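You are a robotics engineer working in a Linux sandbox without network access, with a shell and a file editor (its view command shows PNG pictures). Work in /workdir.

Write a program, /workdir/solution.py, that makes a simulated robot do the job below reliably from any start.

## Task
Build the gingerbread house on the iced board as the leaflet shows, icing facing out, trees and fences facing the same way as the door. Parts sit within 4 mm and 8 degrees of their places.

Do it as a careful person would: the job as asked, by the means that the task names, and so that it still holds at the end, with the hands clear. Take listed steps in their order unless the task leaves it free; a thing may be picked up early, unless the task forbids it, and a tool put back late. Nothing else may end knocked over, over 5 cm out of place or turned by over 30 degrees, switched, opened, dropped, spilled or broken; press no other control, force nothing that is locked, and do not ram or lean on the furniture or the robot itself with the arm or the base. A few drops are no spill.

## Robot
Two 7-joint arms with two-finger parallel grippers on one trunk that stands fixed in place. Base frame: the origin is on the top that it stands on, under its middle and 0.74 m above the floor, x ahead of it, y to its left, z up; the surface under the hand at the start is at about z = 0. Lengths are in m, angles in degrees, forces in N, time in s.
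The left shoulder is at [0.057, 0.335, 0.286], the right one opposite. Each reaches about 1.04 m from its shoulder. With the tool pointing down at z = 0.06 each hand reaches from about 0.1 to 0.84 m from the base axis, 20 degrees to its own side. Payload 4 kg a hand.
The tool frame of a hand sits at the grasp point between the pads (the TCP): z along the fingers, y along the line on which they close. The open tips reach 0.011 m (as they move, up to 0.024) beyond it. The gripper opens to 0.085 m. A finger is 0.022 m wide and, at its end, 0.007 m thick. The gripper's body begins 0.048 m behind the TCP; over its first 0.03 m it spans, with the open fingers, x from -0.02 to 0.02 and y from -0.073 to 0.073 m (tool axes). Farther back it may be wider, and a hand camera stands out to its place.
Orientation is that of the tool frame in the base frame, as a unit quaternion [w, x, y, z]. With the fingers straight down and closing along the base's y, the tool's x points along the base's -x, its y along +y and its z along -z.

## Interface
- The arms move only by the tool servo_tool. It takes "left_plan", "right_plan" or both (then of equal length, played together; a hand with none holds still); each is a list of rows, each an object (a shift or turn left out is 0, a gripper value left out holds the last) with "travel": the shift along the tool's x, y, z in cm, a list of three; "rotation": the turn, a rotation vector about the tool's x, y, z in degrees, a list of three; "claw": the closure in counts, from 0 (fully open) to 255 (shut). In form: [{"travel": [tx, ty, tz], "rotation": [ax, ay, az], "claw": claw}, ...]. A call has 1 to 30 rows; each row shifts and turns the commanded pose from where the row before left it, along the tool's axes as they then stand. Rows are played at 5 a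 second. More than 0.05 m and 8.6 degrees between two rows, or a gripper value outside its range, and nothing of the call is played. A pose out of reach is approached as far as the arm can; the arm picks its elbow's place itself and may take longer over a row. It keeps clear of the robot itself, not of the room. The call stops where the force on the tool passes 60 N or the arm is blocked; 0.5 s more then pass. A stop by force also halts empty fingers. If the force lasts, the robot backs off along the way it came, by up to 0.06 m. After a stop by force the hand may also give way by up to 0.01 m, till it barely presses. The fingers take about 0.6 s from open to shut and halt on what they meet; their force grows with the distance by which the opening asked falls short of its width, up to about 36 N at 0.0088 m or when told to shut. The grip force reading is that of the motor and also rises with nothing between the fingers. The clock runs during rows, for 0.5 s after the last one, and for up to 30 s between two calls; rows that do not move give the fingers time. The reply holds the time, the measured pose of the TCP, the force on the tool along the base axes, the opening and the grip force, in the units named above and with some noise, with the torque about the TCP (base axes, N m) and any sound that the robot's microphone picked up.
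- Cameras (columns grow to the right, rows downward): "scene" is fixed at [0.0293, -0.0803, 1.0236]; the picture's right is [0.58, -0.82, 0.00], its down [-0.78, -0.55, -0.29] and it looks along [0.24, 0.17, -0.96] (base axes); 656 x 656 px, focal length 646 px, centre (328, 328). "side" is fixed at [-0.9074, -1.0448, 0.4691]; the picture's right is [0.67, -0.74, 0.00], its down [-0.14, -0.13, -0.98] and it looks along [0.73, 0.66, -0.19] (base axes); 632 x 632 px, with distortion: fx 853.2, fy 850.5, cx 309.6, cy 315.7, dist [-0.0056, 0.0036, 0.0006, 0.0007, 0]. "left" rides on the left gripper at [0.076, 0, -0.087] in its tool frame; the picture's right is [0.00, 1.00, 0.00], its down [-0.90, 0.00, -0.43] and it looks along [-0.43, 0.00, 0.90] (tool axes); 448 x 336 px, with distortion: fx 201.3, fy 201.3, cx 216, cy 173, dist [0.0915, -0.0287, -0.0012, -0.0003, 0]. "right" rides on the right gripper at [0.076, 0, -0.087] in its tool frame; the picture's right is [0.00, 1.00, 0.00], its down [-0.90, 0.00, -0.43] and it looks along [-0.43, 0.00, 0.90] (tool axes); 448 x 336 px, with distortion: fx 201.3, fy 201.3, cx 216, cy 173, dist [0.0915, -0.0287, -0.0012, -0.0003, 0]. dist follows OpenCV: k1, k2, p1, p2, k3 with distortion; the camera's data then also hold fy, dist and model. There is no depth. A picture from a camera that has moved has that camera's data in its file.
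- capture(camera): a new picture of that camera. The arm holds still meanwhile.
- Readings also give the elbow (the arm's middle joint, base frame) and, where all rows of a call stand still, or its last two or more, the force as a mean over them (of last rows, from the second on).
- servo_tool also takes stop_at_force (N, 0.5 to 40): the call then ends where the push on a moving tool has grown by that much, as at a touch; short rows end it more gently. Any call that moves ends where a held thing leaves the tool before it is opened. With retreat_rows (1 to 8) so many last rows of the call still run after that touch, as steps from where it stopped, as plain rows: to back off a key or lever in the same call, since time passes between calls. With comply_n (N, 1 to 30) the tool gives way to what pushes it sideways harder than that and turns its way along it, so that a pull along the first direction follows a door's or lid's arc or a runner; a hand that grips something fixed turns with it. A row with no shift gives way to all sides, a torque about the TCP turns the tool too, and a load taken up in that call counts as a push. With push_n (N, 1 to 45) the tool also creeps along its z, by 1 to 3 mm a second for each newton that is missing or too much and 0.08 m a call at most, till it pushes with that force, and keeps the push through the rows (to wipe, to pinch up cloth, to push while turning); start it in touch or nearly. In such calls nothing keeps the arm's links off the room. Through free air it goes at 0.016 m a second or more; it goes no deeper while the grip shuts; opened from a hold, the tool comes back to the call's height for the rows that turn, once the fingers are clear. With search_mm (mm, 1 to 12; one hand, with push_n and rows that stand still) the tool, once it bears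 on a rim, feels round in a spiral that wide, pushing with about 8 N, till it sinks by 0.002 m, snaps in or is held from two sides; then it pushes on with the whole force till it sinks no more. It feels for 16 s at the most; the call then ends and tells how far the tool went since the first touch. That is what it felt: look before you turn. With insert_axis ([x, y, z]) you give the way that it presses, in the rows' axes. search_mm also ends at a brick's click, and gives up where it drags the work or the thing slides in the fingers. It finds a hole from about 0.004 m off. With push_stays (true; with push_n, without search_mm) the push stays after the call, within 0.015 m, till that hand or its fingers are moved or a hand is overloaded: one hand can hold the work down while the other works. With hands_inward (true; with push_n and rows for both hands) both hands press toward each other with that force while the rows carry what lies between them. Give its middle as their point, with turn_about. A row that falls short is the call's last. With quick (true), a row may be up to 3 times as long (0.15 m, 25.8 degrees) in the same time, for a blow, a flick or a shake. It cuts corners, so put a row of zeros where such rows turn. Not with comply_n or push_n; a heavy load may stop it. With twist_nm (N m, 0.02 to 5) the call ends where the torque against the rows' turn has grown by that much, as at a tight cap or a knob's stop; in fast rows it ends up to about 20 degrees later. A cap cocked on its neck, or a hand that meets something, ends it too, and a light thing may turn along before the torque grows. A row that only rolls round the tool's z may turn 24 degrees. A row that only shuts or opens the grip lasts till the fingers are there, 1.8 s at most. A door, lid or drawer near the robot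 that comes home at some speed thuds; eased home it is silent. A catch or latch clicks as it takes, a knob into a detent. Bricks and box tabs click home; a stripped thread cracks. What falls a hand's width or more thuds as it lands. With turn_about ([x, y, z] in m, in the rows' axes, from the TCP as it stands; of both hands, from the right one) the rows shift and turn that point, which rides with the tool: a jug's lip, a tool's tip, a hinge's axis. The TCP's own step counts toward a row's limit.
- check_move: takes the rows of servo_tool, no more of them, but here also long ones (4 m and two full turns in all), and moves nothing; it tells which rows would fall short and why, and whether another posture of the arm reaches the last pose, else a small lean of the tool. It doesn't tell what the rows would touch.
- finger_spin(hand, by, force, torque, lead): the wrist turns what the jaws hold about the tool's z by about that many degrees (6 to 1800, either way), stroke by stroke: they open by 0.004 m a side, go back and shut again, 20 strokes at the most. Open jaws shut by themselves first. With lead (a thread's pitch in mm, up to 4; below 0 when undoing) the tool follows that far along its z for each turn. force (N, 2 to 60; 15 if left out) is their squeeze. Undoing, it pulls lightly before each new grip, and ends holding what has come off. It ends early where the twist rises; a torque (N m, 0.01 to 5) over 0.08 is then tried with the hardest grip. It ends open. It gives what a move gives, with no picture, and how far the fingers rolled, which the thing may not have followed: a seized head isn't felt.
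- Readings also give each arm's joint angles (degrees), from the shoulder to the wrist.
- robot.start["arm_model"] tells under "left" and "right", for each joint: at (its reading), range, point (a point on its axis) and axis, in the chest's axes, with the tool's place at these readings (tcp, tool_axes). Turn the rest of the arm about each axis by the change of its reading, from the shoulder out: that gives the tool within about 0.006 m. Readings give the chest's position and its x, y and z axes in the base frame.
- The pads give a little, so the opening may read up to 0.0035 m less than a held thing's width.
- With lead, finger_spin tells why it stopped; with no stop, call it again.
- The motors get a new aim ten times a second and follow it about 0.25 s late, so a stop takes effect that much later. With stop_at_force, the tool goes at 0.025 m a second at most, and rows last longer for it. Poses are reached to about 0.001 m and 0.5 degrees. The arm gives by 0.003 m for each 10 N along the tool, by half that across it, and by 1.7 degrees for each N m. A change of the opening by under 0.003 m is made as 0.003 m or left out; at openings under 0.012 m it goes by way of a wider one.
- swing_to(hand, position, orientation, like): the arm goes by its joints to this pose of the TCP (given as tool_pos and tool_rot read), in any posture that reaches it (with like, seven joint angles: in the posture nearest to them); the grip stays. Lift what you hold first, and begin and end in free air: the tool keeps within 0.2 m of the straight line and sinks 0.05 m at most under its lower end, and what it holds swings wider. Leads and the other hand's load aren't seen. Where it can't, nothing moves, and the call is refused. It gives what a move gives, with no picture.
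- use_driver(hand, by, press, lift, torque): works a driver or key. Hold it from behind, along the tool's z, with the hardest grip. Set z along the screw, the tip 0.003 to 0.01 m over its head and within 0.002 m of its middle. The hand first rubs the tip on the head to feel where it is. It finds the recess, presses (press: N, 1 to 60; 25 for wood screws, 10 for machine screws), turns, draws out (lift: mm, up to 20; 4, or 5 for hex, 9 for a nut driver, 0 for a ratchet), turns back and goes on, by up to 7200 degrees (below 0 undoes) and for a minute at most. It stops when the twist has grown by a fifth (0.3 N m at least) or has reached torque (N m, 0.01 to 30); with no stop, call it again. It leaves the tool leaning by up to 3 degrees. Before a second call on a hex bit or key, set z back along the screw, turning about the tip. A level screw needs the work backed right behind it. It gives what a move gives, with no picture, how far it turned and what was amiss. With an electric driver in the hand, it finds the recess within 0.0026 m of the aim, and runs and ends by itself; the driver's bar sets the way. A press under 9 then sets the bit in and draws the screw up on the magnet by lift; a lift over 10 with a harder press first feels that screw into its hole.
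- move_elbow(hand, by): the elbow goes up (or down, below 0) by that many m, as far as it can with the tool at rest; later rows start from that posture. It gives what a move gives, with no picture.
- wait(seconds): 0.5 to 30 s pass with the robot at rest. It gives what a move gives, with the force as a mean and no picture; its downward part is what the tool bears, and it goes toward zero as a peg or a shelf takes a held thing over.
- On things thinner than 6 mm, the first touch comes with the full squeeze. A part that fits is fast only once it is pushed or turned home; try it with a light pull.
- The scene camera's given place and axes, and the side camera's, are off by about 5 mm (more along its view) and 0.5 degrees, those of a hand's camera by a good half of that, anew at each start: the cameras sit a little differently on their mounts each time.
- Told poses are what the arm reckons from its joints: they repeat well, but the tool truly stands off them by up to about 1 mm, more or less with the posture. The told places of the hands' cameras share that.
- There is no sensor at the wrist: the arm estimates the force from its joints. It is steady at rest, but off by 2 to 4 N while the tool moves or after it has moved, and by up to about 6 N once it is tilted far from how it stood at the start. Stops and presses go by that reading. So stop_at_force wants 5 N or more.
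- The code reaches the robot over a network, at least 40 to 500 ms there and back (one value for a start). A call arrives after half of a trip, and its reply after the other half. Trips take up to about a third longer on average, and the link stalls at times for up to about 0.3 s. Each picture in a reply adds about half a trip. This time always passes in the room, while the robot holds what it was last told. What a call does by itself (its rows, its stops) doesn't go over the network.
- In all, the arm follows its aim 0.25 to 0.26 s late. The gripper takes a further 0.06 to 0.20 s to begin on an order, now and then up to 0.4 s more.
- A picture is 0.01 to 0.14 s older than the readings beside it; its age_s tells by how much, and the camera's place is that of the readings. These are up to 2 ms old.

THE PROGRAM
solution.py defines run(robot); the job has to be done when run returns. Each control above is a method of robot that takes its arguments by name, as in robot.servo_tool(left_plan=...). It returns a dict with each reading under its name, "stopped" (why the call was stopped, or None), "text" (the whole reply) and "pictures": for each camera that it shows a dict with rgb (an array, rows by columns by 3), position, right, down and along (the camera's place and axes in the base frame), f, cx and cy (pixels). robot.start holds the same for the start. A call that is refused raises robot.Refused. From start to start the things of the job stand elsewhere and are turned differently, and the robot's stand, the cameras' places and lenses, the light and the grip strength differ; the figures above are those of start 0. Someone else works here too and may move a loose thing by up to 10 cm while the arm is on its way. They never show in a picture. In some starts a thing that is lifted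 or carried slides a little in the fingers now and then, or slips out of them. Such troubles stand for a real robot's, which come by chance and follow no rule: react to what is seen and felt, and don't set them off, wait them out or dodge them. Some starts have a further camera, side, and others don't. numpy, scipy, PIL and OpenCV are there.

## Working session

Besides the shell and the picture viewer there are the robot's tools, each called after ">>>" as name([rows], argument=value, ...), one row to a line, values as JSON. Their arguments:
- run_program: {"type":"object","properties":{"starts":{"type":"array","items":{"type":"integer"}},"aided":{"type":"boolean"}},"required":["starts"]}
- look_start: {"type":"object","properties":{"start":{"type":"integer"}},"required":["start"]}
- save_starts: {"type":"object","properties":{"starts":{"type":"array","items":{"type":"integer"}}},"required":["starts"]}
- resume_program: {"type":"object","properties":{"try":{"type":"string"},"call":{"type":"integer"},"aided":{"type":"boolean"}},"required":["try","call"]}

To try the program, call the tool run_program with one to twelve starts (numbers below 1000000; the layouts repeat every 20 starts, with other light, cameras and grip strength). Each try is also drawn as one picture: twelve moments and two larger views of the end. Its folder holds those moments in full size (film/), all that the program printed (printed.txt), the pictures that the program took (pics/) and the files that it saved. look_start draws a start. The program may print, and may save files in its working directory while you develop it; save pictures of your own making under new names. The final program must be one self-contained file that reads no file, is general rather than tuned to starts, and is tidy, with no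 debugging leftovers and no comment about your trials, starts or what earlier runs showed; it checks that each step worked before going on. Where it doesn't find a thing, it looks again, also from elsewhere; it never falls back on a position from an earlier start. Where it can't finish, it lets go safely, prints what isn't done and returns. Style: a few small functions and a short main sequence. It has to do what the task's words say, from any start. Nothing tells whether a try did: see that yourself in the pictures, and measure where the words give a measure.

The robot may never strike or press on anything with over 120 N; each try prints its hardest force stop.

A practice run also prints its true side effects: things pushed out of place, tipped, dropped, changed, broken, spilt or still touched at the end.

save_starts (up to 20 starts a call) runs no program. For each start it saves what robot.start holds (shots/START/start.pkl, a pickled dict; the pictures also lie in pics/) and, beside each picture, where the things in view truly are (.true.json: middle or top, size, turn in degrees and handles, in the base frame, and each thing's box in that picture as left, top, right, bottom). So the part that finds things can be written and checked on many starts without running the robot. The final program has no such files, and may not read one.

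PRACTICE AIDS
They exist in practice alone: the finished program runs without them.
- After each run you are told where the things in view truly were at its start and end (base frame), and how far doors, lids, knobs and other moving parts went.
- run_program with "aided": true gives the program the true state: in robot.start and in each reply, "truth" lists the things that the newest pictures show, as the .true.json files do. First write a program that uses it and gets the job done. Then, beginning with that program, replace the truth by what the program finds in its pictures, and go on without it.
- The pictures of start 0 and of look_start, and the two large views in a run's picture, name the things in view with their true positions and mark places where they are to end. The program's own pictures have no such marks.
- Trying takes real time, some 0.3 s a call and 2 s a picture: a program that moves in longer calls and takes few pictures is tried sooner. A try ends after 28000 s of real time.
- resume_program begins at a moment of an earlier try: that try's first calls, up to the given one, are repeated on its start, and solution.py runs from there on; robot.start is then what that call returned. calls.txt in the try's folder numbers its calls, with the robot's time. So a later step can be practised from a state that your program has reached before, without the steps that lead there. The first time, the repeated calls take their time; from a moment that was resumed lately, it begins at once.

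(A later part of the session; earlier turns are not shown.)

```bash
cd /workdir/dev; cat p1_geom.py
```

```text
"""Build the gingerbread house on the iced board.

The cameras are trued up against the board, and the pieces are found by laying their known outlines on the pictures.
Then, in the leaflet's order, one hand takes each piece with a light grip and sets it in its seat while the other
hand's camera watches. Each piece is measured before and after it is let go, and the whole house once more at the end.
"""
from contextlib import contextmanager
from dataclasses import dataclass
from functools import lru_cache
from itertools import islice, product

import cv2
import numpy as np
from scipy.ndimage import map_coordinates
from scipy.spatial import cKDTree
from scipy.spatial.transform import Rotation

MM = 0.001
UP = np.array([0.0, 0.0, 1.0])
inv = np.linalg.inv
norm = np.linalg.norm


# ---------------------------------------------------------------- poses

def unit(v):
    return np.asarray(v, float) / (norm(v, axis=-1, keepdims=True) + 1e-12)


def frame(axes=np.eye(3), origin=(0, 0, 0)):
    T = np.eye(4)
    T[:3, :3], T[:3, 3] = axes, origin
    return T


def shift(x=0.0, y=0.0, z=0.0):
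    return frame(origin=(x, y, z))


def turn(axis, degrees):
    return frame(Rotation.from_euler(axis, degrees, degrees=True).as_matrix())


def motion(twist):
    """The pose that a shift and a rotation vector stand for."""
    return frame(Rotation.from_rotvec(twist[3:]).as_matrix(), twist[:3])


def twist_of(T):
    return np.r_[T[:3, 3], Rotation.from_matrix(T[:3, :3]).as_rotvec()]


def adjoint(T):
    R = T[:3, :3]
    return np.block([[R, np.cross(T[:3, 3], R.T).T], [np.zeros((3, 3)), R]])


def carry(T, points):
    return np.asarray(points) @ T[:3, :3].T + T[:3, 3]


def apart(A, B):
    """Distance (m) and angle (degrees) between two poses."""
    d = twist_of(inv(A) @ B)
    return norm(d[:3]), np.degrees(norm(d[3:]))


def spread(mm, degrees):
    """Six standard deviations of a pose."""
    return np.r_[np.broadcast_to(mm, 3) * MM, np.radians(np.broadcast_to(degrees, 3))]


DOWN = turn("y", 180)
LYING = turn("x", 90)


# ---------------------------------------------------------------- shapes

def rectangle(x0, x1, z0, z1):
    return [(x0, z0), (x1, z0), (x1, z1), (x0, z1)]


def circle(radius, x=0, z=0):
    angles = np.radians(np.arange(0, 360, 30))
    return np.c_[x + radius * np.cos(angles), z + radius * np.sin(angles)]


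def mirrored(right_half):
    return right_half + [(-x, z) for x, z in right_half[::-1] if x]


class Prism:
    """An outline (x, z in mm, anticlockwise) drawn out along y, with rounded edges."""

    def __init__(self, outline, thickness, colour=None, radius=0.6, place=np.eye(4)):
        self.colour, self.radius, self.place = colour, radius * MM, place
        outline = np.array(outline, float) * MM
        along = unit(np.roll(outline, -1, 0) - outline)
        self.normals = np.c_[along[:, 1], -along[:, 0]]
        before = np.roll(self.normals, 1, 0)
        mitre = (self.normals + before) / (1 + (self.normals * before).sum(1, keepdims=True))
        self.core = outline - self.radius * mitre
        self.half = thickness * MM / 2 - self.radius
        self.corners = carry(place, [[(x, y, z) for x, z in outline] for y in np.array([-0.5, 0.5]) * thickness * MM])

    def edges(self, step):
        """Rows of point, direction and the two normals that meet there, along all convex edges."""
        rows, y = [], np.array([0.0, 1.0, 0.0])
        core, normals = np.insert(self.core, 1, 0, 1), np.insert(self.normals, 1, 0, 1)
        for i, (a, b) in enumerate(zip(core, np.roll(core, -1, 0))):
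            lines = [(a + s * self.half * y, b + s * self.half * y, normals[i], s * y) for s in (-1, 1)]
            if np.cross(normals[i], normals[i - 1])[1] > 0:
                lines.append((a - self.half * y, a + self.half * y, normals[i - 1], normals[i]))
            for p, q, first, second in lines:
                n = int(np.ceil(norm(q - p) / step))
                rows += [(p + (q - p) * (k + 0.5) / n, unit(q - p), first, second) for k in range(n)]
        rows = np.array(rows) @ self.place[:3, :3].T
        rows[:, 0] += self.place[:3, 3]
        return rows

    def distance(self, points):
        """Signed distance of points from the surface."""
        p = carry(inv(self.place), points)
        side = np.roll(self.core, -1, 0) - self.core
        w = p[:, None, ::2] - self.core
        t = np.clip((w * side).sum(2) / (side * side).sum(1), 0, 1)
        across = norm(w - t[..., None] * side, axis=2).min(1)
        spans = (w[..., 1] >= 0) != (w[..., 1] >= side[:, 1])
        left = (side[:, 0] * w[..., 1] > side[:, 1] * w[..., 0]) == (side[:, 1] > 0)
        across[(spans & left).sum(1) % 2 == 1] *= -1
        d = np.c_[across, abs(p[:, 1]) - self.half]
        return norm(d.clip(0), axis=1) + d.max(1).clip(max=0) - self.radius


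class Shape:
    def __init__(self, *prisms, step=2.5):
        self.prisms = prisms
        edges = [p.edges(step * MM) for p in prisms]
        self.edges = np.concatenate(edges)
        self.radii = np.concatenate([[p.radius] * len(e) for p, e in zip(prisms, edges)])
        self.colours = np.concatenate([[p.colour] * len(e) for p, e in zip(prisms, edges)])
        self.outward = unit(self.edges[:, 2] + self.edges[:, 3])
        self.skin = self.edges[:, 0] + self.radii[:, None] * self.outward
        self.low, self.high = self.skin.min(0), self.skin.max(0)
        self.middle, self.colour = (self.low + self.high) / 2, prisms[0].colour

    def distance(self, points):
        return np.min([p.distance(points) for p in self.prisms], axis=0)

    def filling(self, step, depth=0.0):
        """A grid of points that lie at least this deep inside."""
        counts = np.round((self.high - self.low) / step).clip(1).astype(int)
        grid = self.low + (np.indices(counts).reshape(3, -1).T + 0.5) / counts * (self.high - self.low)
        return grid[self.distance(grid) < -depth]

    def probes(self, count=70):
        """Pairs of points just inside and just outside, and the colour inside."""
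        pick = np.random.default_rng(0).permutation(len(self.skin))[:count]
        skin, out = self.skin[pick], self.outward[pick]
        return skin - 3.5 * MM * out, skin + 6 * MM * out, self.colours[pick]

    def rim(self, eye):
        """The outline as seen from eye: points, outward normals and colours."""
        point, along, first, second = self.edges.transpose(1, 0, 2)
        sight = unit(point - eye)
        on = ((first * sight).sum(1) > 0) != ((second * sight).sum(1) > 0)
        out = unit(np.cross(sight, along))
        out *= np.sign((out * (first + second)).sum(1))[:, None]
        return (point + self.radii[:, None] * out)[on], out[on], along[on], self.colours[on]


class Sheet(Shape):
    """A white thing that is known by the edges in one of its faces: rows of point, outward normal and direction."""

    def __init__(self, prism, marks, margin):
        super().__init__(prism, step=20)
        self.marks, self.margin = np.array(marks).transpose(1, 0, 2), margin * MM

    def rim(self, eye):
        return (*self.marks, np.full(self.marks.shape[1], "white"))

    def probes(self, count=110):
        points, out, _ = self.marks[:, np.random.default_rng(0).permutation(self.marks.shape[1])[:count]]
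        return points - self.margin * out, points + self.margin * out, np.full(len(points), "white")


def border(x, y, width, depth, sign, step=4):
    """Marks round a rectangle (mm) that is white inside (sign 1) or outside (sign -1)."""
    rows = []
    for out in np.array([(1, 0, 0), (-1, 0, 0), (0, 1, 0), (0, -1, 0)]):
        along = out[[1, 0, 2]]
        reach, length = abs(out) @ (width, depth, 0) / 2, abs(along) @ (width, depth, 0) / 2
        for t in np.linspace(2 - length, length - 2, int(2 * length / step) + 1):
            rows.append((((x, y, 0) + out * reach + along * t) * MM, out * sign, along))
    return rows


def iced_board():
    """The origin is the middle of its top, and the fences stand at -y."""
    cuts = [(0, 35, 90.6, 97.6), (26, -52, 6.5, 6.5), (-66, -52, 19, 7.6), (66, -52, 19, 7.6),
            (-52, -94, 61, 7.6), (52, -94, 61, 7.6)]
    marks = border(0, 0, 196, 224, 1) + border(0, 35, 75.4, 82.4, 1) + [m for cut in cuts for m in border(*cut, -1)]
    return Sheet(Prism(rectangle(-98, 98, -18, 0), 224, "white"), marks, 4.2)


def leaflet():
    """The origin is the middle of its lower edge, and it leans toward +x."""
    lean = turn("y", -60.5)[:3, :3]
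    marks = [np.array(m) @ lean.T for m in border(152, 0, 304, 420, 1, 8) if m[0][0] < 0.2]
    return Sheet(Prism([(0, 0), (193, 0), (150, 265)], 420, "white"), marks, 8)


class Hold:
    """An upright tool pose at a place for the pads, the width there, and the tool's leans about its closing axis.

    The finger tips stay above floor. Lengths are given in mm, and the place is that on the piece posed as in rest.
    """

    def __init__(self, place, width, leans, floor=-1000, cost=0.0, heading=0, rest=np.eye(4)):
        self.pose = inv(rest) @ shift(*np.array(place) * MM) @ turn("z", heading) @ DOWN
        self.width, self.leans, self.floor, self.cost = width * MM, leans, floor * MM, cost


def both_ways(*leans):
    return tuple(sorted({0, *leans, *(-lean for lean in leans)}))


class Part(Shape):
    """A kind of piece, with its origin under its middle and z up as it stands in the house.

    makeshifts: holds that only serve to lay it elsewhere; sunk: how deep (mm) it sits in the board; rest: how it
    stands or lies at first.
    """

    def __init__(self, name, prisms, holds, makeshifts=(), sunk=0, rest=np.eye(4)):
        super().__init__(*prisms)
        self.name, self.holds, self.makeshifts, self.rest = name, holds, list(makeshifts), rest
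        self.sunk, self.flat = sunk * MM, len(prisms) == 1 and sunk > 0


class Plate(Part):
    """A flat biscuit that stands in a rack, with its icing toward -y."""

    def __init__(self, name, right_half, places, colour="brown"):
        holds = [Hold((x, 0, z), 7, both_ways(8, 16, 30), 15, 0.3 * rank) for rank, (x, z) in enumerate(places)]
        super().__init__(name, [Prism(mirrored(right_half), 7, colour)], holds, sunk=12, rest=shift(z=6 * MM))


def gumdrop(x, colour):
    return Prism(np.r_[circle(9, x, 15)[:7], circle(9, x, 9)[6:], [(x + 9, 9)]], 18, colour, 8.6)


class Lollipop(Part):
    """A ball on a stick. The stick is as pale as the board, so its edges are known by any contrast."""
    ball = 57 * MM * UP

    def __init__(self):
        rest = shift(z=11 * MM) @ turn("y", 82) @ shift(z=-57 * MM)
        prisms = [Prism(circle(11, 0, 57), 22, "red", 10.5), Prism(circle(3), 47, "white", 0.3, shift(z=23.5 * MM) @ LYING)]
        ball = Hold((0, 0, 11), 22, both_ways(10, 22, 29, 37, 44, 52, 59, 66), rest=rest)
        stick = [Hold((-x, 0, 10 - x / 7), 6, both_ways(10, 20, 35), cost=x / 19, rest=rest) for x in (28, 39, 50)]
        ends = [Hold((-23, -lean / 10, 7), 68, [lean], cost=3, heading=90, rest=rest) for lean in both_ways(10, 20, 30)]
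        askew = [Hold((0, 0, 11), 22, both_ways(15, 30, 45), cost=2, heading=heading, rest=rest) for heading in (25, -25)]
        super().__init__("lollipop", prisms, [ball], stick + askew + ends, 12, rest)

    def probes(self):
        ring = np.insert(circle(MM), 0, 0, 1)
        stick, side = np.outer(np.linspace(4, 39, 8) * MM, UP), np.resize([(0, 9 * MM, 0), (0, -9 * MM, 0)], (8, 3))
        inside, outside = np.r_[self.ball + 6 * ring, stick], np.r_[self.ball + 17 * ring, stick + side]
        return inside, outside, np.repeat(["red", "white"], [len(ring), len(stick)])

    def rim(self, eye):
        centre = self.ball
        side = unit(np.cross(eye, UP))
        below = unit(np.cross(centre - eye, side))
        angles = np.radians(np.arange(40, 321, 14))[:, None]
        ball = np.cos(angles) * below * -np.sign(below[2]) + np.sin(angles) * side
        stick = [(z * MM * UP + 3 * MM * s * side, s * side, UP) for z in range(2, 44, 2) for s in (1, -1)]
        end = unit(np.cross(side, UP)) * np.sign(np.cross(side, UP) @ eye) * np.sign(eye[2])
        tip = [(2.2 * MM * unit(end + t * side), -UP, np.cross(UP, unit(end + t * side))) for t in (-0.5, 0, 0.5)]
        rows = np.r_[np.stack([centre + 11 * MM * ball, ball, np.cross(ball, unit(centre - eye))], 1), stick, tip]
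        return (*rows.transpose(1, 0, 2), np.where(np.arange(len(rows)) < len(ball), "red", "any"))


class Wall(Plate):
    """Between the gables its outline is brown on brown, so the bars of its two windows count as edges too."""

    def __init__(self):
        super().__init__("wall", [(41, 0), (41, 64)], [(0, 48)])
        x, z, steps = np.array([1.0, 0, 0]), UP, (-7, -5, -3, 3, 5, 7)
        self.bars = np.array([((np.array([middle, -3.8, 36]) + bar * across + step * along) * MM, across, along)
                              for middle in (-19.3, 19.3) for across, along, pitch in ((x, z, 10), (z, x, 11))
                              for bar in (-pitch, 0, pitch) for step in steps]).transpose(1, 0, 2)

    def rim(self, eye):
        outline = super().rim(eye)
        if unit(eye - self.middle)[1] > -0.55:
            return outline
        return [np.concatenate(pair) for pair in zip(outline, (*self.bars, np.full(self.bars.shape[1], "icing")))]


GABLE = Plate("gable", [(45, 0), (45, 46), (56.5, 56.5), (61.3, 62.2), (56.6, 66.2), (52, 61), (0, 104.7)], [(0, 82)])
WALL = Wall()
TREE = Plate("tree", [(9, 0), (9, 18), (21, 18), (14, 35), (16, 35), (9, 51), (11, 51), (0, 70)], [(0, 48), (0, 56)], "green")
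FENCE = Plate("fence", [(30, 0), (30, 33), (24, 38), (18, 33), (12, 38), (6, 33), (0, 38)],
              [(0, 28), (0, 34), (-12, 34), (12, 34)])
SLAB = Part("roof slab",
            [Prism(rectangle(-59, 59, 0, 7), 66, "brown"), gumdrop(-42, "yellow"), gumdrop(0, "red"), gumdrop(42, "yellow")],
            [Hold((0, 0, 4), 66, both_ways(15, 30, 45), 1.5)],
            [Hold((0, 0, 8), 17, both_ways(12, 24), 8.5, 2, heading) for heading in (0, 45, 90, 135)])
CHIMNEY = Part("chimney", [Prism([(0, 13), (16, 0), (16, 38), (-16, 38), (-16, 0)], 22, "red")],
               [Hold((0, 0, 27), 22, both_ways(15, 30, 45), 16), Hold((0, 0, 27), 32, both_ways(15, 30, 45), 16, 0.3, 90)])
LOLLIPOP = Lollipop()
BOARD = iced_board()
LEAFLET = leaflet()
WINDOW_WALL = Shape(Prism([(193, 0), (400, 0), (400, 1200), (150, 1200), (150, 280), (193, 280)], 3000), step=900)
UNSEEN = Shape(Prism([(-900, 0), (400, 0), (400, 280), (130, 280), (35, 115), (-900, 115)], 3000), step=900)
POST = Shape(Prism(circle(58), 70, place=shift(z=0.035) @ LYING),
             Prism([(-110, 60), (78, 60), (78, 112), (10, 112), (-120, 900), (-170, 900)], 52), step=900)


def reach_of_tips(gap):
    """How far the finger tips stand beyond the TCP at this opening."""
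    return np.sqrt(0.05715 ** 2 - (gap / 2 - 0.0049) ** 2) - 0.0332


@lru_cache(None)
def gripper(gap_mm):
    """Fingers, links and palm in the tool frame."""
    y, z = gap_mm / 2, reach_of_tips(gap_mm * MM) / MM
    finger = [(y, z), (y, z - 38), (y - 1, z - 56), (y + 28, z - 60), (y + 26, z - 49), (y + 13, z - 40),
              (y + 12, z - 7), (y + 7, z)]
    inner = [(y, z - 42), (5, -78), (21, -78), (y + 16, z - 42)]
    outer = [(y + 20, z - 52), (min(y + 28, 52), -96), (63, -100), (66, -84), (y + 32, z - 51)]
    prisms = [Prism(rectangle(-44, 44, -150, -70), 70, place=turn("z", 90))]
    for side in (90, -90):
        prisms += [Prism(outline, width, place=turn("z", side)) for outline, width in ((finger, 22), (inner, 39), (outer, 28))]
    shape = Shape(*prisms, step=7)
    shape.skin = np.r_[shape.skin, shape.filling(0.013)]
    shape.skin = shape.skin[shape.skin[:, 2] > -0.105]
    return shape


@dataclass(eq=False)
class Body:
    """share: how much of its outline the pictures showed when it was found; step: the one that set it in the house."""
    shape: Shape
    pose: np.ndarray
    share: float = 0.7
    step: object = None

    @property
    def middle(self):
        return carry(self.pose, self.shape.middle)
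```

```bash
cd /workdir/dev; cat p4_site.py; cat x1.py; cat build.sh; cat sub.py
```

```text
# ---------------------------------------------------------------- finding things

KIT = {GABLE: 2, SLAB: 2, WALL: 2, FENCE: 2, TREE: 2, CHIMNEY: 1, LOLLIPOP: 1}


def play_in_hand(load):
    """How far a load may be from where it is thought to be: it slides and pivots between the pads, but hardly else."""
    across = abs(load.pose[1, :3]) > 0.9
    if load.shape is LOLLIPOP:
        return spread(np.where(across, 0.6, 1.5), 2)
    return spread(np.where(across, 0.6, 3), np.where(across, 6, 0.1 if load.shape.flat else 0.5))


def fit_resting(shots, part, guess, bodies):
    """Fit a piece that keeps its height and its tilt."""
    axes = abs(guess[:3, :3].T)
    sigma = spread(axes @ [4, 4, 0.4], axes @ [0.2, 0.2, 5])
    return fit(shots, part, guess, sigma, bodies, floor=part.flat * 0.021)


def find_stick(overlay, ball, bodies):
    """The lollipop whose ball is at this point. Its stick is faint on the board, but white, which a slot is not.

    From a ball on the table the stick may also lean up on something.
    """
    stick, found = np.outer(np.linspace(6, 40, 9) * MM, UP), []
    leans = [(82, 1.0)] + [(100, 0.8), (115, 0.8)] * bool(ball[2] < 0.02)
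    for heading, (lean, trust) in product(range(0, 360, 10), leans):
        guess = shift(*ball) @ turn("z", heading) @ turn("y", lean) @ shift(*-LOLLIPOP.ball)
        match = fit_resting(overlay.shots, LOLLIPOP, guess, bodies)
        found.append(Body(LOLLIPOP, match.pose, trust * match.share * overlay.whiteness(carry(match.pose, stick))))
    return max(found, key=lambda piece: piece.share)


def overlap(first, second):
    points = carry(inv(first.pose) @ second.pose, second.shape.filling(3 * MM))
    return first.shape.distance(points).min() < MM


class Site:
    """The robot's arms and cameras, and the room as far as they have seen it."""

    def __init__(self, robot):
        self.robot, self.room, self.camera = robot, Room(), Camera(spread(8, 0.6))
        self.arms = [Arm(robot, side, self.room) for side in ("left", "right")]
        self.arms[0].other, self.arms[1].other = self.arms[::-1]
        self.surveyed = self.up_to_date = False

    def overview(self):
        data = self.robot.capture(camera="scene")["pictures"]["scene"]
        shot = Shot(data, self.camera, [], np.concatenate([arm.bulk() for arm in self.arms]) * [1, 1, 1, 1.15])
        keep(shot, "scene")  # DEV
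        return shot

    def find_board(self, shots, sigma):
        """The board's pose. Each picture judges the guesses by itself, as the cameras may not yet agree."""
        guesses = Overlay(shots).search(BOARD, shift(z=0.018), 4) + [body.pose for body in [self.room.board] if body]
        found, built = Match(), self.room.built
        for guess in guesses:
            views = [fit([shot], BOARD, guess, sigma, built) for shot in shots]
            found = max(found, Match(guess, sum(v.met for v in views), sum(v.due for v in views)), key=lambda m: m.evidence)
        if found.met:
            found.pose = fit(shots, BOARD, found.pose, sigma, built, reaches=(9, 6, 4, 3, 2, 2)).pose
        return found

    def get_bearings(self, offset):
        """Draw the hands back, and find the board and the leaflet behind it well enough to move about."""
        scene = [self.overview()]
        for arm in self.arms:
            if offset:
                arm.go_to_any([shift(0.3 + offset, 0.55 * arm.stand[0, 1] + offset, 0.29) @ DOWN])
            else:
                arm.move(frame(arm.tool[:3, :3], (min(arm.tool[0, 3], 0.36), arm.tool[1, 3], 0.29)))
        hands = [arm.look() for arm in self.arms]
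        for arm in self.arms:
            arm.park()
        scene.append(self.overview())
        for shots in (scene, hands):
            found = self.find_board(shots, spread(9, [0.5, 0.5, 5]))
            say("board", found)  # DEV
            if found.share > 0.7:
                break
        else:
            raise Trouble("the board is not to be seen")
        board = self.room.board = Body(BOARD, found.pose)
        far_edge = carry(board.pose, BOARD.skin)[:, 0].max()
        behind = (TABLE[..., 0] > far_edge + 0.04) & (abs(TABLE[..., 1] - board.middle[1]) < 0.35)
        guesses = Overlay(shots, [board]).search(LEAFLET, np.eye(4), 5, 0, np.arange(-16, 17, 2), behind)
        found = best_fit(shots, LEAFLET, guesses, spread([9, 9, 2], [0.5, 0.5, 5]), [board])
        say("leaflet", found)  # DEV
        if found.share < 0.3:
            raise Trouble("the leaflet is not to be seen")
        self.room.fixed[1:] = Body(LEAFLET, found.pose), Body(WINDOW_WALL, found.pose)
        self.room.unseen = Body(UNSEEN, found.pose)
        return shots

    def tour(self, offset):
        """Pictures of the board from close by, and of the table on both sides of it."""
        near, wide = [], []
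        for arm, side in zip(self.arms, (1, -1)):
            arm.clear_the_way()
            near += [arm.view(self.room.board.pose[:3, 3], 0.24, -side * heading, tilt)
                     for heading, tilt in ((90, 32), (45, 10), (-15, 32))]
            wide += [arm.view((x + offset, side * (y + offset), 0), 0.33, 0, 12)
                     for x, y in ((0.17, 0.12), (0.38, 0.22), (0.38, 0.45), (0.17, 0.45))]
        self.arms[1].park()
        return [shot for shot in near if shot], [shot for shot in wide if shot]

    def first_survey(self, offset):
        """Find the board, true the cameras up against it, and find the pieces."""
        first, room = self.get_bearings(offset), self.room
        near, wide = self.tour(offset)
        found = self.find_board(near, spread([9, 9, 1], [0.1, 0.1, 5]))
        say("board", found, len(near), len(wide))  # DEV
        if found.share < 0.7:
            raise Trouble("the board is not to be seen")
        if first[0].camera is self.camera:
            correction = found.pose @ inv(room.board.pose)
            self.camera.mount = inv(first[0].told) @ correction @ first[0].told
            for body in room.fixed[1:] + [room.unseen]:
                body.pose = correction @ body.pose
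        shots = first + near + wide
        room.board.pose = calibrate(shots, found.pose)
        balance_white(shots, room.board.pose)
        say("board", show(room.board.pose), [show(c.mount) for c in (self.camera, self.arms[0].camera, self.arms[1].camera)])  # DEV
        self.take_stock(shots[1:])
        self.surveyed = True

    def survey(self, offset):
        """Look everywhere again, as things are not where they were."""
        room = self.room
        room.clutter = None
        near, wide = self.tour(offset)
        shots = [self.overview()] + near + wide
        found = self.find_board(shots, spread([9, 9, 0.3], [0.05, 0.05, 5]))
        say("board", found)  # DEV
        if found.share < 0.5:
            raise Trouble("the board is not to be seen")
        room.move_board(found.pose)
        self.take_stock(shots)

    def candidates(self, overlay, part, count, former):
        """Bodies that may be the loose pieces of a kind, the likeliest first.

        Once work has begun, one may have fallen on the board or a rack.
        """
        shots, pieces = overlay.shots, self.room.pieces()
        guesses = overlay.search(part, part.rest, count + 5, part.flat * 0.02) + [p.pose for p in former if p.shape is part]
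        fits = [(fit_resting(shots, part, T, pieces), 1.0) for T in guesses]
        if self.surveyed and not part.flat:
            guesses = [T for z in (0.018, 0.009) for T in overlay.search(part, shift(z=z) @ part.rest, count + 5)]
            fits += [(fit(shots, part, T, spread(4, 6), pieces), 0.8) for T in guesses]
        found = sorted((Body(part, match.pose, trust * match.share) for match, trust in fits), key=lambda piece: -piece.share)
        if self.surveyed and part is LOLLIPOP:
            return [find_stick(overlay, carry(best.pose, LOLLIPOP.ball), pieces) for best in found[:1]]
        return found

    def take_stock(self, shots):
        """Find the pieces that are still loose, and whatever else stands on the table."""
        room = self.room
        overlay, former, room.loose = Overlay(shots, room.fixed[:2] + room.built), room.loose, []
        for part, count in KIT.items():
            count -= sum(piece.shape is part for piece in room.built)
            if part is LOLLIPOP:
                overlay = Overlay(shots, room.fixed[:2] + room.pieces())
            for piece in self.candidates(overlay, part, count, former) if count else []:
                if count and piece.share > 0.45 and not any(overlap(piece, other) for other in room.pieces()):
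                    room.loose.append(piece)
                    count -= 1
                    say("  found", part.name, show(piece.pose), "%.2f" % piece.share, error(self, piece))  # DEV
            if count: say("  MISSING", part.name)  # DEV
        room.clutter = cKDTree(Overlay(shots, room.fixed[:2] + [room.board] + room.pieces()).clutter())

    def refit(self, piece, shot, trust):
        """Make sure that a loose piece is still in its place, and correct its pose by this picture as far as trusted."""
        found = fit_resting([shot], piece.shape, piece.pose, self.room.pieces(piece))
        distance, angle = apart(piece.pose @ shift(*piece.shape.middle), found.pose @ shift(*piece.shape.middle))
        say("  refit", piece.shape.name, show(inv(piece.pose) @ found.pose), "%d/%d" % (found.met, found.due), error(self, Body(piece.shape, found.pose)))  # DEV
        if found.share < 0.52 * piece.share or distance > 9 * MM or angle > 12:
            raise Trouble(f"the {piece.shape.name} is not where it was")
        piece.pose = piece.pose @ motion(twist_of(inv(piece.pose) @ found.pose) * trust)

    def close_view(self, target, *direction):
        for arm in sorted(self.arms, key=lambda arm: norm(arm.stand[0, :2] - target[:2])):
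            shot = arm.clear_the_way() and arm.view(target, *direction)
            if shot:
                return shot
        raise Trouble("no hand can get a close look")

    def shows_door(self, piece):
        """Look at the faces of a flat piece, and turn its pose so that the icing is toward -y; tells whether it has a door."""
        for way in np.sign(piece.pose[0, 1]) * np.array([1, -1]):
            heading = np.degrees(np.arctan2(way * piece.pose[1, 1], way * piece.pose[0, 1]))
            shot = self.close_view(piece.middle, 0.24, heading, 42, (15, -15, 40, -40), (1, 0.7))
            self.refit(piece, shot, [0.5, 0, 0, 0, 0, 0])
            front, icing, red = face_colours(shot, piece, self.room.pieces(piece))
            say("  face", front, "icing %.2f red %.2f" % (icing, red))  # DEV
            if icing > 0.1:
                piece.pose = piece.pose @ turn("z", 0 if front else 180)
                return red > 0.5
        raise Trouble(f"the icing of the {piece.shape.name} is not to be seen")

    def true_up(self, shots, bodies):
        """True pictures up against the board, whose place is taken as the first of them has it."""
        room = self.room
        level, free = spread([4, 4, 0.2], [0.03, 0.03, 2]), spread(2, 0.25)
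        board = fit(shots, BOARD, room.board.pose, level, bodies, slack=spread(1, 0.2)).pose
        board = fit(shots[:1], BOARD, board, level / 2, bodies, (4, 2, 1.5)).pose
        views = [fit([shot], BOARD, board, free, bodies, slack=np.zeros(6)) for shot in shots]
        say("  board", show(inv(room.board.pose) @ board), [("%d/%d" % (v.met, v.due), show(inv(board) @ v.pose)) for v in views])  # DEV
        if sum(view.met - 0.4 * view.due for view in views) < 0:
            raise Trouble("the board is not where it was")
        room.move_board(board)
        for shot, view in zip(shots, views):
            shot.nudge = inv(shot.pose) @ board @ inv(view.pose) @ shot.pose
        return shots

    def regard(self, worker, piece, sigma):
        """The pose of a piece on or over the board, measured against the board."""
        room, part, guess = self.room, piece.shape, piece.pose
        shots = self.true_up([worker.look(), worker.other.look()], room.pieces(piece) + [piece])
        found = fit(shots, part, guess, sigma, room.pieces(piece), floor=room.icing)
        if found.met < 0.7 * found.due - 3:
            slid = [guess @ shift(*part.middle) @ shift(x, 0, z) @ turn("y", a) @ shift(*-part.middle)
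                    for x in (0, -0.007, 0.007) for z in (0, -0.007, 0.006, 0.012) for a in (0, -14, 14)]
            other = best_fit(shots, part, slid, sigma, room.pieces(piece), floor=room.icing)
            say("  slid?", "%d/%d" % (found.met, found.due), "%d/%d" % (other.met, other.due), show(inv(guess) @ other.pose))  # DEV
            if other.share > 0.65 and other.evidence > found.evidence + 12:
                found = other
        note_fit(shots, part, guess, found.pose, room)  # DEV
        say("  regard", part.name, show(inv(guess) @ found.pose), "%d/%d" % (found.met, found.due), error(self, Body(part, found.pose)))  # DEV
        if found.met < 0.4 * found.due - 6:
            raise Trouble(f"the {part.name} is not to be seen where it should be")
        return found.pose

    def look_over(self):
        """Measure the built pieces anew from three sides; tells which of them are not to be seen."""
        room, unseen = self.room, []
        house, heading = carry(room.board.pose, (0, 0, 0.03)), np.degrees(np.arctan2(*room.board.pose[1::-1, 0]))
        shots = [self.close_view(house + 0.03 * np.cos(np.radians(a)) * -room.board.pose[:3, 0], 0.25, heading + a, 35)
                 for a in (0, 90, 180)]
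        self.true_up(shots, room.pieces())
        for piece in room.built:
            leans = [piece.pose @ turn("x", a) for a in ((0, -4, 4) if piece.shape.flat else (0,))]
            found = best_fit(shots, piece.shape, leans, spread(1.5, [3, 1, 1]), room.pieces(piece), floor=room.icing)
            note_fit(shots, piece.shape, piece.pose, found.pose, room)  # DEV
            say("  over", piece.shape.name, show(inv(piece.pose) @ found.pose), "%d/%d" % (found.met, found.due), error(self, Body(piece.shape, found.pose)))  # DEV
            if found.evidence > 10 and piece.shape is not WALL:
                piece.pose = found.pose
            elif found.met < 0.35 * found.due - 6:
                unseen.append(piece)
        return unseen
import numpy as np
from scipy.spatial.transform import Rotation
def run(robot):
    w,x,y,z=robot.start["right_tool_rot"]; R=Rotation.from_quat([x,y,z,w]).as_matrix(); T=[robot.start["time"]]; out=[]
    def call(row):
        r=robot.servo_tool(right_plan=[row]); dt=r["time"]-T[0]; T[0]=r["time"]; r["dt"]=dt; r["crash"]="heard" in r["text"]; return r
    def fingers(mm): return call({"claw": min(round(255 * (1 - mm / 85)), 255)})
    def rise(mm): call({"travel": (R.T@[0,0,mm/10]).tolist()})
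    def goes(tag,unders):
        line=[]
        for k,u in enumerate(unders):
            a=fingers(71+k%3); b=fingers(66-u)
            line.append("%.1f/%.1f/%.1fs/dz%.1f%s"%(b["right_finger_gap"]*1000,b["right_finger_force"],b["dt"],1000*(b["right_tool_pos"][2]-a["right_tool_pos"][2]),"CRASH"*b["crash"]))
            if b["crash"]: break
        print(tag,' '.join(line)); return b["crash"]
#!/bin/bash
cd /workdir/dev
if [ "$1" = final ]; then python strip.py
else cat p1_geom.py p2_see.py p3_arm.py p4_site.py p5_plan.py p6_work.py dbg.py "$@" > ../solution.py; fi
python -c "exec(open('../solution.py').read())" && wc -l ../solution.py; python -m pyflakes ../solution.py 2>/dev/null | head
def sub(f,a,b,n=1):
    s=open(f).read(); assert s.count(a)>=1,(f,a); open(f,'w').write(s.replace(a,b) if n==0 else s.replace(a,b,n))
def cut(f,a,b,new):
    s=open(f).read(); i=s.index(a); j=s.index(b,i) if b else len(s); open(f,'w').write(s[:i]+new+s[j:])
```

```bash
cd /workdir/dev; cat t155.py; ls ../ | head -50; ls -d ../*/*155* 2>/dev/null; cat lib.py | head -60; cat r.py; cat mk121.py
```

```text
exec(open('t60.py').read().split('\nif __name__')[0])
from PIL import Image
def study(run,groups,early=None):
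    i=int(run.split('start')[1])%20
    room,arms,steps=slab_room(i,10); lol=room.built[-1]
    cam={k:Camera(spread(3,.4)) for k in ('left','right')}
    def shots(ns,gap=85):
        out=[]
        for n in ns:
            f=glob.glob(f'/workdir/runs/{run}/pics/{n:03d}_*.png')[0]; tag=f[:-4].split('_')[-1]; d=json.load(open(f[:-3]+'json')); d['rgb']=np.array(Image.open(f))[...,:3]
            s=Shot(d,cam[tag],[],np.zeros((0,4))); s.hands=[Body(gripper(gap),s.told@inv(LENS))]; out.append(s)
        return out
    fs=sorted(glob.glob(f'/workdir/runs/{run}/pics/*.png')); k=[j for j,f in enumerate(fs) if 'scene' in f][2]
    S=shots([int(f.split('/')[-1][:3]) for f in fs[k+1:k+15]])
    b=calibrate(S,room.board.pose); balance_white(S,b); room.move_board(b)
    site=Site(Fake(i)); site.room=room
    global say; say=lambda *a:None
    for ns in groups:
        S=shots(ns,30 if len(ns)==2 else 85)
        try: site.true_up(S,room.pieces())
        except Trouble: print(ns,'no board'); continue
        seat=room.board.pose@steps[9].seat
        for sig in (spread(2,3),spread(1.5,[3,1,1]),spread(.3,6)):
            m=fit(S,LOLLIPOP,seat,sig,room.pieces(lol),floor=room.icing); o=inv(seat)@m.pose
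            print(ns,'%d/%d'%(m.met,m.due),'foot',o[:3,3]*1000,'mid',(carry(o,LOLLIPOP.middle)-LOLLIPOP.middle)*1000,'ball',(carry(o,LOLLIPOP.ball)-LOLLIPOP.ball)*1000,'tilt %.1f'%tilt_of(o))
if __name__=='__main__':
    study('063_start155',[(720,721),(724,725),(755,756),(773,774),(810,811),(827,828),(836,838,842)])
dev
pics
runs
shots
solution.py
start0
v
../dev/t155.py
../runs/063_start155
../runs/068_start155
../runs/069_start155
import pickle,json,time,sys,glob
exec(''.join(open('/workdir/dev/'+f).read() for f in ('p1_geom.py','p2_see.py','p3_arm.py','p5_plan.py')))
from mont import mont
np.set_printoptions(precision=2,suppress=True,linewidth=200)
def heard(a): pass
def keep(s,t): return s
def show(T): return '%s ypr %s'%(T[:3,3]*1000,Rotation.from_matrix(T[:3,:3]).as_euler('ZYX',degrees=True))
def draw(shot,items,sc=3,crop=None,mask=None):
    im=cv2.resize(shot.rgb.astype(np.uint8),None,fx=sc,fy=sc,interpolation=cv2.INTER_CUBIC)
    for shape,T in items:
        p=shot.pixels(shape.rim(carry(inv(T),shot.pose[:3,3]))[0],T)
        for q in (p+.5)*sc-.5: cv2.circle(im,tuple(int(round(a*4)) for a in q),3,(0,255,255),-1,cv2.LINE_AA,2)
    if mask is not None:
        m=cv2.resize(mask,None,fx=sc,fy=sc,interpolation=cv2.INTER_NEAREST); im[cv2.Canny(m*255,50,100)>0]=(255,0,255)
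    if crop:
        c=(shot.pixels(items[0][0].middle,items[0][1])*sc).astype(int); c=np.clip(c,crop,np.array(im.shape[1::-1])-crop); im=im[c[1]-crop:c[1]+crop,c[0]-crop:c[0]+crop]
    return im
def truth(i):
    seen={}
    for f in glob.glob(f'/workdir/shots/{i%20}/pics/*.true.json'):
        for t in json.load(open(f))['things']: seen[(t['name'],tuple(t['centre']))]=t
    return list(seen.values())
PARTS={'door gable':GABLE,'window gable':GABLE,'gingerbread wall':WALL,'biscuit tree':TREE,'biscuit fence':FENCE,'roof slab':SLAB,'biscuit chimney':CHIMNEY,'red lollipop':LOLLIPOP}
def truth_pose(t):
    p=PARTS[t['name']]; yaw=t['yaw']+(90 if p is SLAB else 0)
    if p is LOLLIPOP: return shift(*t['centre'][:2])@turn('z',yaw+LOLLI_YAW)@shift(*-carry(p.rest,p.middle)*[1,1,0])@p.rest
    return shift(*t['centre'][:2])@turn('z',yaw)@p.rest
LOLLI_YAW=270
class Fake:
    def __init__(s,i): s.start=pickle.load(open(f'/workdir/shots/{i}/start.pkl','rb'))
def truth_room(i):
    room=Room(); rb=Fake(i); arms=[Arm(rb,s,room) for s in ('left','right')]; arms[0].other,arms[1].other=arms[::-1]
    pts=[np.array([[5,5,5.]])]
    for t in truth(i):
        if t['name']=='gingerbread leaflet':
            leaf=shift(*t['centre'][:2])@turn('z',t['yaw']+90)@shift(x=-.0965)
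            room.fixed+=[Body(LEAFLET,leaf),Body(WINDOW_WALL,leaf)]; room.unseen=Body(UNSEEN,leaf)
        elif t['name']=='iced board': room.board=Body(BOARD,shift(*t['centre'][:2],.018)@turn('z',t['yaw']))
        elif t['name'] in PARTS:
            b=Body(PARTS[t['name']],truth_pose(t)); b.door=t['name']=='door gable'; room.loose.append(b)
        else:
            sz=np.array(t['size'])+[.012,.012,.012]; g=np.stack(np.meshgrid(*[np.arange(-a/2,a/2,d) for a,d in zip(sz,(.006,.006,.012))]),-1).reshape(-1,3)
            pts.append(carry(shift(*t['centre'])@turn('z',t['yaw']),g))
    if not room.unseen:
        leaf=shift(room.board.pose[0,3]+.14,room.board.pose[1,3]); room.fixed+=[Body(LEAFLET,leaf),Body(WINDOW_WALL,leaf)]; room.unseen=Body(UNSEEN,leaf)
    room.clutter=cKDTree(np.concatenate(pts))
    return room,arms
exec(open('/workdir/dev/p4_site.py').read())
def say(*a): print(*a)
def unbody(b): return Body(gripper(b[0]) if isinstance(b[0],int) else globals()[b[0]],b[1])
def load(run):
    D=pickle.load(open(glob.glob(f'/workdir/runs/{run}/log.pkl')[0],'rb')); cams={}
    for k,(m,w) in D['cams'].items(): cams[k]=Camera(spread(3,.4)); cams[k].mount,cams[k].white=m,w
    S=[]
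    for d in D['shots']:
        P=d['told']; s=Shot(dict(right=P[:3,0],down=P[:3,1],along=P[:3,2],position=P[:3,3],rgb=cv2.imdecode(d['png'],1),f=d['focal'][0],fy=d['focal'][1],cx=d['centre'][0],cy=d['centre'][1],dist=d['dist']),cams[d['tag']],[unbody(b) for b in d['hands']],d['balls'])
        s.room=[unbody(b) for b in d['room']]; s.tag=d['tag']; S.append(s)
    for f in D['fits']:
        for k,n in zip(f['shots'],f['nudges']): S[k].nudge=n
        f['part']=globals()[f['part']]; f['pieces']=[unbody(b) for b in f['pieces']]; f['S']=[S[k] for k in f['shots']]
RESUME = '/workdir/runs/058_start121/state4.pkl'; LIMIT = 2
def begin(site, steps, begin=begin):
    begin(site, steps); site.up_to_date = False
def put_right(*a): pass
def build(site, steps):
    for step in steps: attempt(site, step.name, carry_out, step)
exec(open('t60.py').read().split('\nif __name__')[0])
from PIL import Image
room,arms,steps=slab_room(1,4)
cam={k:Camera(spread(3,.4)) for k in ('left','right')}; cam['scene']=Camera(spread(8,.6))
def shots(ns):
    out=[]
    for n in ns:
        f=glob.glob(f'/workdir/runs/058_start121/pics/{n:03d}_*.png')[0]; tag=f[:-4].split('_')[-1]; d=json.load(open(f[:-3]+'json')); d['rgb']=np.array(Image.open(f))[...,:3]
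        s=Shot(d,cam[tag],[],np.zeros((0,4)))
        if tag!='scene': s.hands=[Body(gripper(85),s.told@inv(LENS))]
        out.append(s)
    return out
S=shots([11,18,20,23,25,28,31,33,37,42,45,47,50,53,55])
m=fit(S[:1],BOARD,room.board.pose,spread(9,[.5,.5,5]),[],reaches=(9,6,4,3,2,2)); print(m.met,m.due)
cam['scene'].mount=inv(S[0].told)@room.board.pose@inv(m.pose)@S[0].told
b=calibrate(S,room.board.pose); balance_white(S,b); room.move_board(b); print(show(b),[(show(c.mount),c.white) for c in cam.values()])
NAMES={id(s):n for n,s in list(globals().items()) if isinstance(s,Shape)}
def body(b): return (NAMES[id(b.shape)],b.pose.copy())
r=room
pickle.dump(dict(start=Fake(121).start,calls=285,claws=[1,1],clutter=r.clutter.data.astype(np.float32),cams=[(cam[k].mount,cam[k].white) for k in ('scene','left','right')],shares=[.7]*len(r.loose),
  **{k:[body(b) for b in v] for k,v in dict(loose=r.loose,built=r.built,fixed=r.fixed[1:],two=[r.board,r.unseen]).items()}),open('/workdir/runs/058_start121/state4.pkl','wb'))
```

```bash
cd /workdir/dev; cat dbg.py; cat chk.py; cat mk.py; ls ends
```

```text
import pickle, time
np.set_printoptions(precision=2, suppress=True, linewidth=220)
LOG, FITS, STATE = [], [], {"t": 0, "truth": [], "calls": 0}
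STOP_AT_TROUBLE = False
def show(T): return '%s ypr %s' % ((T[:3, 3] * 1000).round(1), Rotation.from_matrix(T[:3, :3]).as_euler('ZYX', degrees=True).round(1))
Match.__repr__ = lambda m: "%s %d/%d" % (m.pose is not None and show(m.pose), m.met, m.due)
def say(*a):
    line = ' '.join(map(str, ('%4.0f #%d p%d' % (STATE["t"], STATE["calls"], len(LOG)), *a)))
    open('say.txt', 'a').write(line + '\n')
    if any(k in line for k in ('!!', 'MISSING', 'cpu')): print(line[:110], flush=True)
NAMES = {id(s): n for n, s in list(globals().items()) if isinstance(s, Shape)}
def body(b): return (NAMES.get(id(b.shape)) or [g for g in range(100) if gripper(g) is b.shape][0], b.pose.copy())
def keep(shot, tag):
    shot.index = len(LOG)
    LOG.append(dict(tag=tag, told=shot.told, png=cv2.imencode('.png', shot.rgb.astype(np.uint8))[1], focal=shot.focal, centre=shot.centre, dist=shot.dist,
                    hands=[body(b) for b in shot.hands], balls=shot.balls, room=[body(b) for b in STATE["site"].room.pieces()] if "site" in STATE else []))
def note_fit(shots, part, guess, pose, room):
    FITS.append(dict(shots=[s.index for s in shots], nudges=[s.nudge for s in shots], part=NAMES[id(part)], guess=guess, pose=pose, board=room.board.pose.copy(), pieces=[body(b) for b in room.pieces()]))
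def dump(site):
    cams = dict(scene=site.camera, left=site.arms[0].camera, right=site.arms[1].camera)
    pickle.dump(dict(shots=LOG, fits=FITS, cams={k: (c.mount, c.white) for k, c in cams.items()}, fixed=[body(b) for b in site.room.fixed], board=site.room.board and site.room.board.pose,
                     clutter=site.room.clutter and site.room.clutter.data.astype(np.float32)), open('log.pkl', 'wb'))
    say("cpu %.0f" % time.process_time())
def heard(arm):
    r = arm.reply; STATE["t"] = r["time"]
    lines = [l for l in r["text"].splitlines() if "heard" in l]
    if lines or r["stopped"]: say("  !!", arm.side, r["stopped"], lines)
import os
RESUME = os.environ.get("RESUME") or None
def unbody(b): return Body(globals()[b[0]], b[1])
def wrap(robot):
    class Spy:
        def __getattr__(self, name):
            f = getattr(robot, name)
            if name not in ("servo_tool", "capture", "swing_to", "wait"): return f
            def call(**k):
                STATE["calls"] += 1
                r = f(**k)
                if "truth" in r: STATE["truth"] = merge(r["truth"], STATE["truth"])
                return r
            return call
    spy = Spy(); spy.start = robot.start
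    if RESUME:
        STATE["saved"] = pickle.load(open(RESUME, 'rb')); STATE["calls"] = STATE["saved"]["calls"]
        spy.start = {**STATE["saved"]["start"], **{k: v for k, v in spy.wait(seconds=0.5).items() if k != "pictures"}}
    STATE["start"] = {k: v for k, v in spy.start.items()}; STATE["truth"] = spy.start.get("truth", [])
    return spy
def merge(new, old):
    keep_old = [u for u in old if not any(t["name"] == u["name"] for t in new) or (sum(t["name"] == u["name"] for t in new) < sum(t["name"] == u["name"] for t in old)
                and min(norm(np.subtract(t["centre"], u["centre"])) for t in new if t["name"] == u["name"]) == max(min(norm(np.subtract(t["centre"], v["centre"])) for t in new if t["name"] == u["name"]) for v in old if v["name"] == u["name"]))]
    return new + keep_old
def save_state(site):
    r = site.room
    if r.clutter is None: return
    pickle.dump(dict(start=STATE["start"], calls=STATE["calls"], claws=[a.claw for a in site.arms], clutter=r.clutter.data.astype(np.float32),
                     cams=[(c.mount, c.white) for c in (site.camera, site.arms[0].camera, site.arms[1].camera)], shares=[b.share for b in r.loose],
                     **{k: [body(b) for b in v] for k, v in dict(loose=r.loose, built=r.built, fixed=r.fixed[1:], two=[r.board, r.unseen]).items()}), open('state%d.pkl' % len(r.built), 'wb'))
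def begin(site, steps):
    STATE["site"] = site
    if RESUME:
        def restore():
            d, r = STATE["saved"], site.room
            r.loose, r.built, more, (r.board, r.unseen) = [[unbody(b) for b in d[k]] for k in ("loose", "built", "fixed", "two")]
            r.fixed += more; r.clutter = cKDTree(d["clutter"])
            for b, s in zip(r.loose, d["shares"]): b.share = s
            for c, (m, w) in zip((site.camera, site.arms[0].camera, site.arms[1].camera), d["cams"]): c.mount, c.white = m, w
            for a, c in zip(site.arms, d["claws"]): a.claw = c
            for b, s in zip(r.built, steps): b.step = s
            del steps[:len(r.built)]
            del steps[LIMIT:]
        restore(); site.surveyed = site.up_to_date = True
LIMIT = 12
def error(site, piece):
    ts = [t for t in STATE["truth"] if piece.shape.name.split()[-1] in t["name"]]
    if not ts: return ''
    t = min(ts, key=lambda t: norm(piece.middle - t["centre"]))
    return 'err %s tilt %s' % (((piece.middle - t["centre"]) * 1000).round(1), t.get("tilt"))
def state(arm, tag=''):
    r = arm.reply
    say('    [%s] %s F=%s gap=%.1f grip=%.1f' % (tag, show(inv(arm.aim) @ arm.tool), r[arm.side + '_wrist_force'], arm.gap * 1000, arm.grip))
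def audit(site):
    ts = STATE["truth"]; b = [t for t in ts if t["name"] == "iced board"]
    if not b: return ''
    B = shift(*b[0]["centre"][:2], 0.018) @ turn("z", b[0]["yaw"]); out = []
    for step in leaflet_steps()[:len(site.room.built)]:
        c = carry(B @ step.seat, step.part.middle)
        t = min([t for t in ts if step.part.name.split()[-1] in t["name"]], key=lambda t: norm(c - t["centre"]))
        out.append('%s%s/%s' % (step.part.name[:2], ((t["centre"] - c) * 1000).round().astype(int), t["tilt"]))
    return ' '.join(out)
import re,sys,numpy as np
SE={'door gable':[(0,-10,59,0)],'window gable':[(0,80,59,180)],'gingerbread wall':[(41.5,35,38,90),(-41.5,35,38,-90)],
'biscuit tree':[(66,-52,41,0),(-66,-52,41,0)],'biscuit fence':[(52,-94,25,0),(-52,-94,25,0)],'red lollipop':[(26,-52,40,None)],
'roof slab':[(34.5,35,98,'h'),(-34.5,35,98,'h')],'biscuit chimney':[(0,35,128,'h')]}
for line in open(sys.argv[1]):
    if not line.strip(): continue
    tag,rest=line.split(' ',1)
    it=[(n.strip(),np.array(eval(p))*1000,float(t)) for n,p,t in re.findall(r'([a-z ]+) middle (\[.*?\]), turned (-?[\d.]+)',rest)]
    _,b,bt=[i for i in it if i[0]=='iced board'][0]
    a=np.radians(bt);R=np.array([[np.cos(a),-np.sin(a)],[np.sin(a),np.cos(a)]])
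    out=[]
    for n,p,t in it:
        if n not in SE: continue
        q=np.r_[R.T@(p[:2]-b[:2]),p[2]]
        s=min(SE[n],key=lambda s:np.linalg.norm(q-s[:3]))
        d=np.linalg.norm(q-np.array(s[:3],float))
        e=0 if s[3] is None else ((t-bt+90)%180-90 if s[3]=='h' else (t-bt-s[3]+180)%360-180)
        out.append((d,abs(e),n))
    print(tag,len(out),'pieces; worst %.1f mm (%s), worst %.0f deg'%(max(out)[0],max(out)[2],max(o[1] for o in out)))
import sys
N=['iced board','door gable','window gable','gingerbread wall','biscuit tree','biscuit fence','gingerbread wall','biscuit tree','biscuit fence','red lollipop','roof slab','roof slab','biscuit chimney']
for l in sys.stdin:
    if l.strip():
        tag,rest=l.split(':'); P=[list(map(float,p.split())) for p in rest.split(',')]; assert len(P)==13
        print(tag,'; '.join('%s middle %s, turned %.1f degrees'%(n,[v/1000 for v in p[:3]],p[3]) for n,p in zip(N,P)))
051.txt
059.txt
062.txt
```

```bash
cd /workdir/dev; for f in ends/*.txt; do python chk.py $f; done; cd ../runs/063_start155; ls; cat printed.txt; wc -l calls.txt; tail -130 calls.txt | cut -c1-160
```

```text
110 12 pieces; worst 1.4 mm (biscuit fence), worst 0 deg
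100 12 pieces; worst 2.0 mm (biscuit chimney), worst 1 deg
102 12 pieces; worst 1.2 mm (biscuit fence), worst 1 deg
104 12 pieces; worst 1.3 mm (biscuit tree), worst 0 deg
106 12 pieces; worst 1.3 mm (window gable), worst 1 deg
108 12 pieces; worst 1.4 mm (roof slab), worst 0 deg
121 12 pieces; worst 2.1 mm (red lollipop), worst 1 deg
140 12 pieces; worst 1.5 mm (roof slab), worst 1 deg
141 12 pieces; worst 2.4 mm (red lollipop), worst 1 deg
142 12 pieces; worst 1.4 mm (window gable), worst 1 deg
143 12 pieces; worst 1.4 mm (biscuit tree), worst 1 deg
144 12 pieces; worst 0.9 mm (door gable), worst 0 deg
145 12 pieces; worst 1.1 mm (gingerbread wall), worst 0 deg
146 12 pieces; worst 1.7 mm (biscuit fence), worst 0 deg
147 12 pieces; worst 1.5 mm (biscuit fence), worst 1 deg
148 12 pieces; worst 1.1 mm (biscuit fence), worst 1 deg
149 12 pieces; worst 1.1 mm (red lollipop), worst 1 deg
150 12 pieces; worst 2.0 mm (biscuit chimney), worst 0 deg
151 12 pieces; worst 1.7 mm (roof slab), worst 1 deg
152 12 pieces; worst 1.1 mm (biscuit chimney), worst 0 deg
153 12 pieces; worst 1.2 mm (roof slab), worst 0 deg
154 12 pieces; worst 1.7 mm (biscuit fence), worst 1 deg
calls.txt
film
film.png
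pics
printed.txt
solution.py
lollipop: the fingers met something beside the lollipop
lollipop: the fingers met something beside the lollipop
Not done: lollipop
782 calls.txt
653 1367.2 s servo_tool
654 1368.7 s servo_tool
655 1368.8 s capture
656 1369.0 s capture
657 1370.4 s servo_tool
658 1370.5 s capture
659 1370.9 s capture
660 1372.1 s servo_tool
661 1375.5 s servo_tool
662 1375.7 s capture
663 1375.9 s capture
664 1378.2 s swing_to
665 1380.2 s swing_to
666 1381.8 s servo_tool
667 1387.2 s swing_to
668 1388.3 s servo_tool
669 1388.4 s capture
670 1405.7 s servo_tool
671 1409.5 s swing_to
672 1413.2 s swing_to
673 1414.7 s servo_tool
674 1416.2 s servo_tool
675 1420.0 s swing_to
676 1423.3 s swing_to
677 1426.2 s swing_to
678 1428.9 s servo_tool
679 1429.0 s capture
680 1431.3 s servo_tool
681 1432.4 s servo_tool
682 1433.4 s servo_tool
683 1434.4 s servo_tool
684 1436.1 s servo_tool
685 1437.6 s servo_tool
686 1441.3 s swing_to
687 1442.7 s servo_tool
688 1444.1 s servo_tool
689 1450.4 s swing_to
690 1455.6 s swing_to
691 1456.6 s servo_tool
692 1456.7 s capture
693 1456.9 s capture
694 1458.8 s servo_tool
695 1458.9 s capture
696 1459.1 s capture
697 1460.1 s servo_tool
698 1461.0 s servo_tool
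699 1461.8 s servo_tool
700 1462.6 s servo_tool
701 1465.2 s servo_tool
702 1465.3 s capture
703 1465.5 s capture
704 1466.9 s servo_tool
705 1467.1 s capture
706 1467.3 s capture
707 1468.5 s servo_tool
708 1469.7 s servo_tool
709 1469.9 s capture
710 1470.1 s capture
711 1472.2 s servo_tool
712 1474.7 s swing_to
713 1479.5 s swing_to
714 1480.8 s servo_tool
715 1483.4 s servo_tool
716 1485.7 s swing_to
717 1487.8 s swing_to
718 1491.4 s swing_to
719 1493.6 s servo_tool
720 1493.8 s capture
721 1503.4 s servo_tool
722 1505.7 s swing_to
723 1506.7 s servo_tool
724 1508.3 s servo_tool
725 1511.7 s swing_to
726 1514.8 s swing_to
727 1517.4 s swing_to
728 1520.0 s servo_tool
729 1520.2 s capture
730 1522.5 s servo_tool
731 1523.7 s servo_tool
732 1524.8 s servo_tool
733 1525.8 s servo_tool
734 1526.8 s servo_tool
735 1527.8 s servo_tool
736 1528.9 s servo_tool
737 1529.9 s servo_tool
738 1531.5 s servo_tool
739 1533.2 s servo_tool
740 1536.7 s swing_to
741 1538.1 s servo_tool
742 1541.8 s swing_to
743 1544.0 s swing_to
744 1545.0 s servo_tool
745 1545.2 s capture
746 1545.3 s capture
747 1547.2 s servo_tool
748 1547.3 s capture
749 1547.5 s capture
750 1548.5 s servo_tool
751 1549.4 s servo_tool
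752 1550.2 s servo_tool
753 1551.1 s servo_tool
754 1553.7 s servo_tool
755 1553.8 s capture
756 1554.0 s capture
757 1555.4 s servo_tool
758 1555.6 s capture
759 1555.8 s capture
760 1557.0 s servo_tool
761 1558.2 s servo_tool
762 1558.4 s capture
763 1558.6 s capture
764 1560.6 s servo_tool
765 1563.4 s swing_to
766 1565.9 s swing_to
767 1568.5 s swing_to
768 1570.2 s servo_tool
769 1574.8 s swing_to
770 1576.1 s servo_tool
771 1576.2 s capture
772 1580.7 s swing_to
773 1580.8 s capture
774 1582.2 s servo_tool
775 1587.5 s swing_to
776 1588.8 s servo_tool
777 1588.9 s capture
778 1601.0 s servo_tool
779 1602.6 s servo_tool
780 1604.0 s swing_to
781 1606.5 s swing_to
782 1608.5 s swing_to
```

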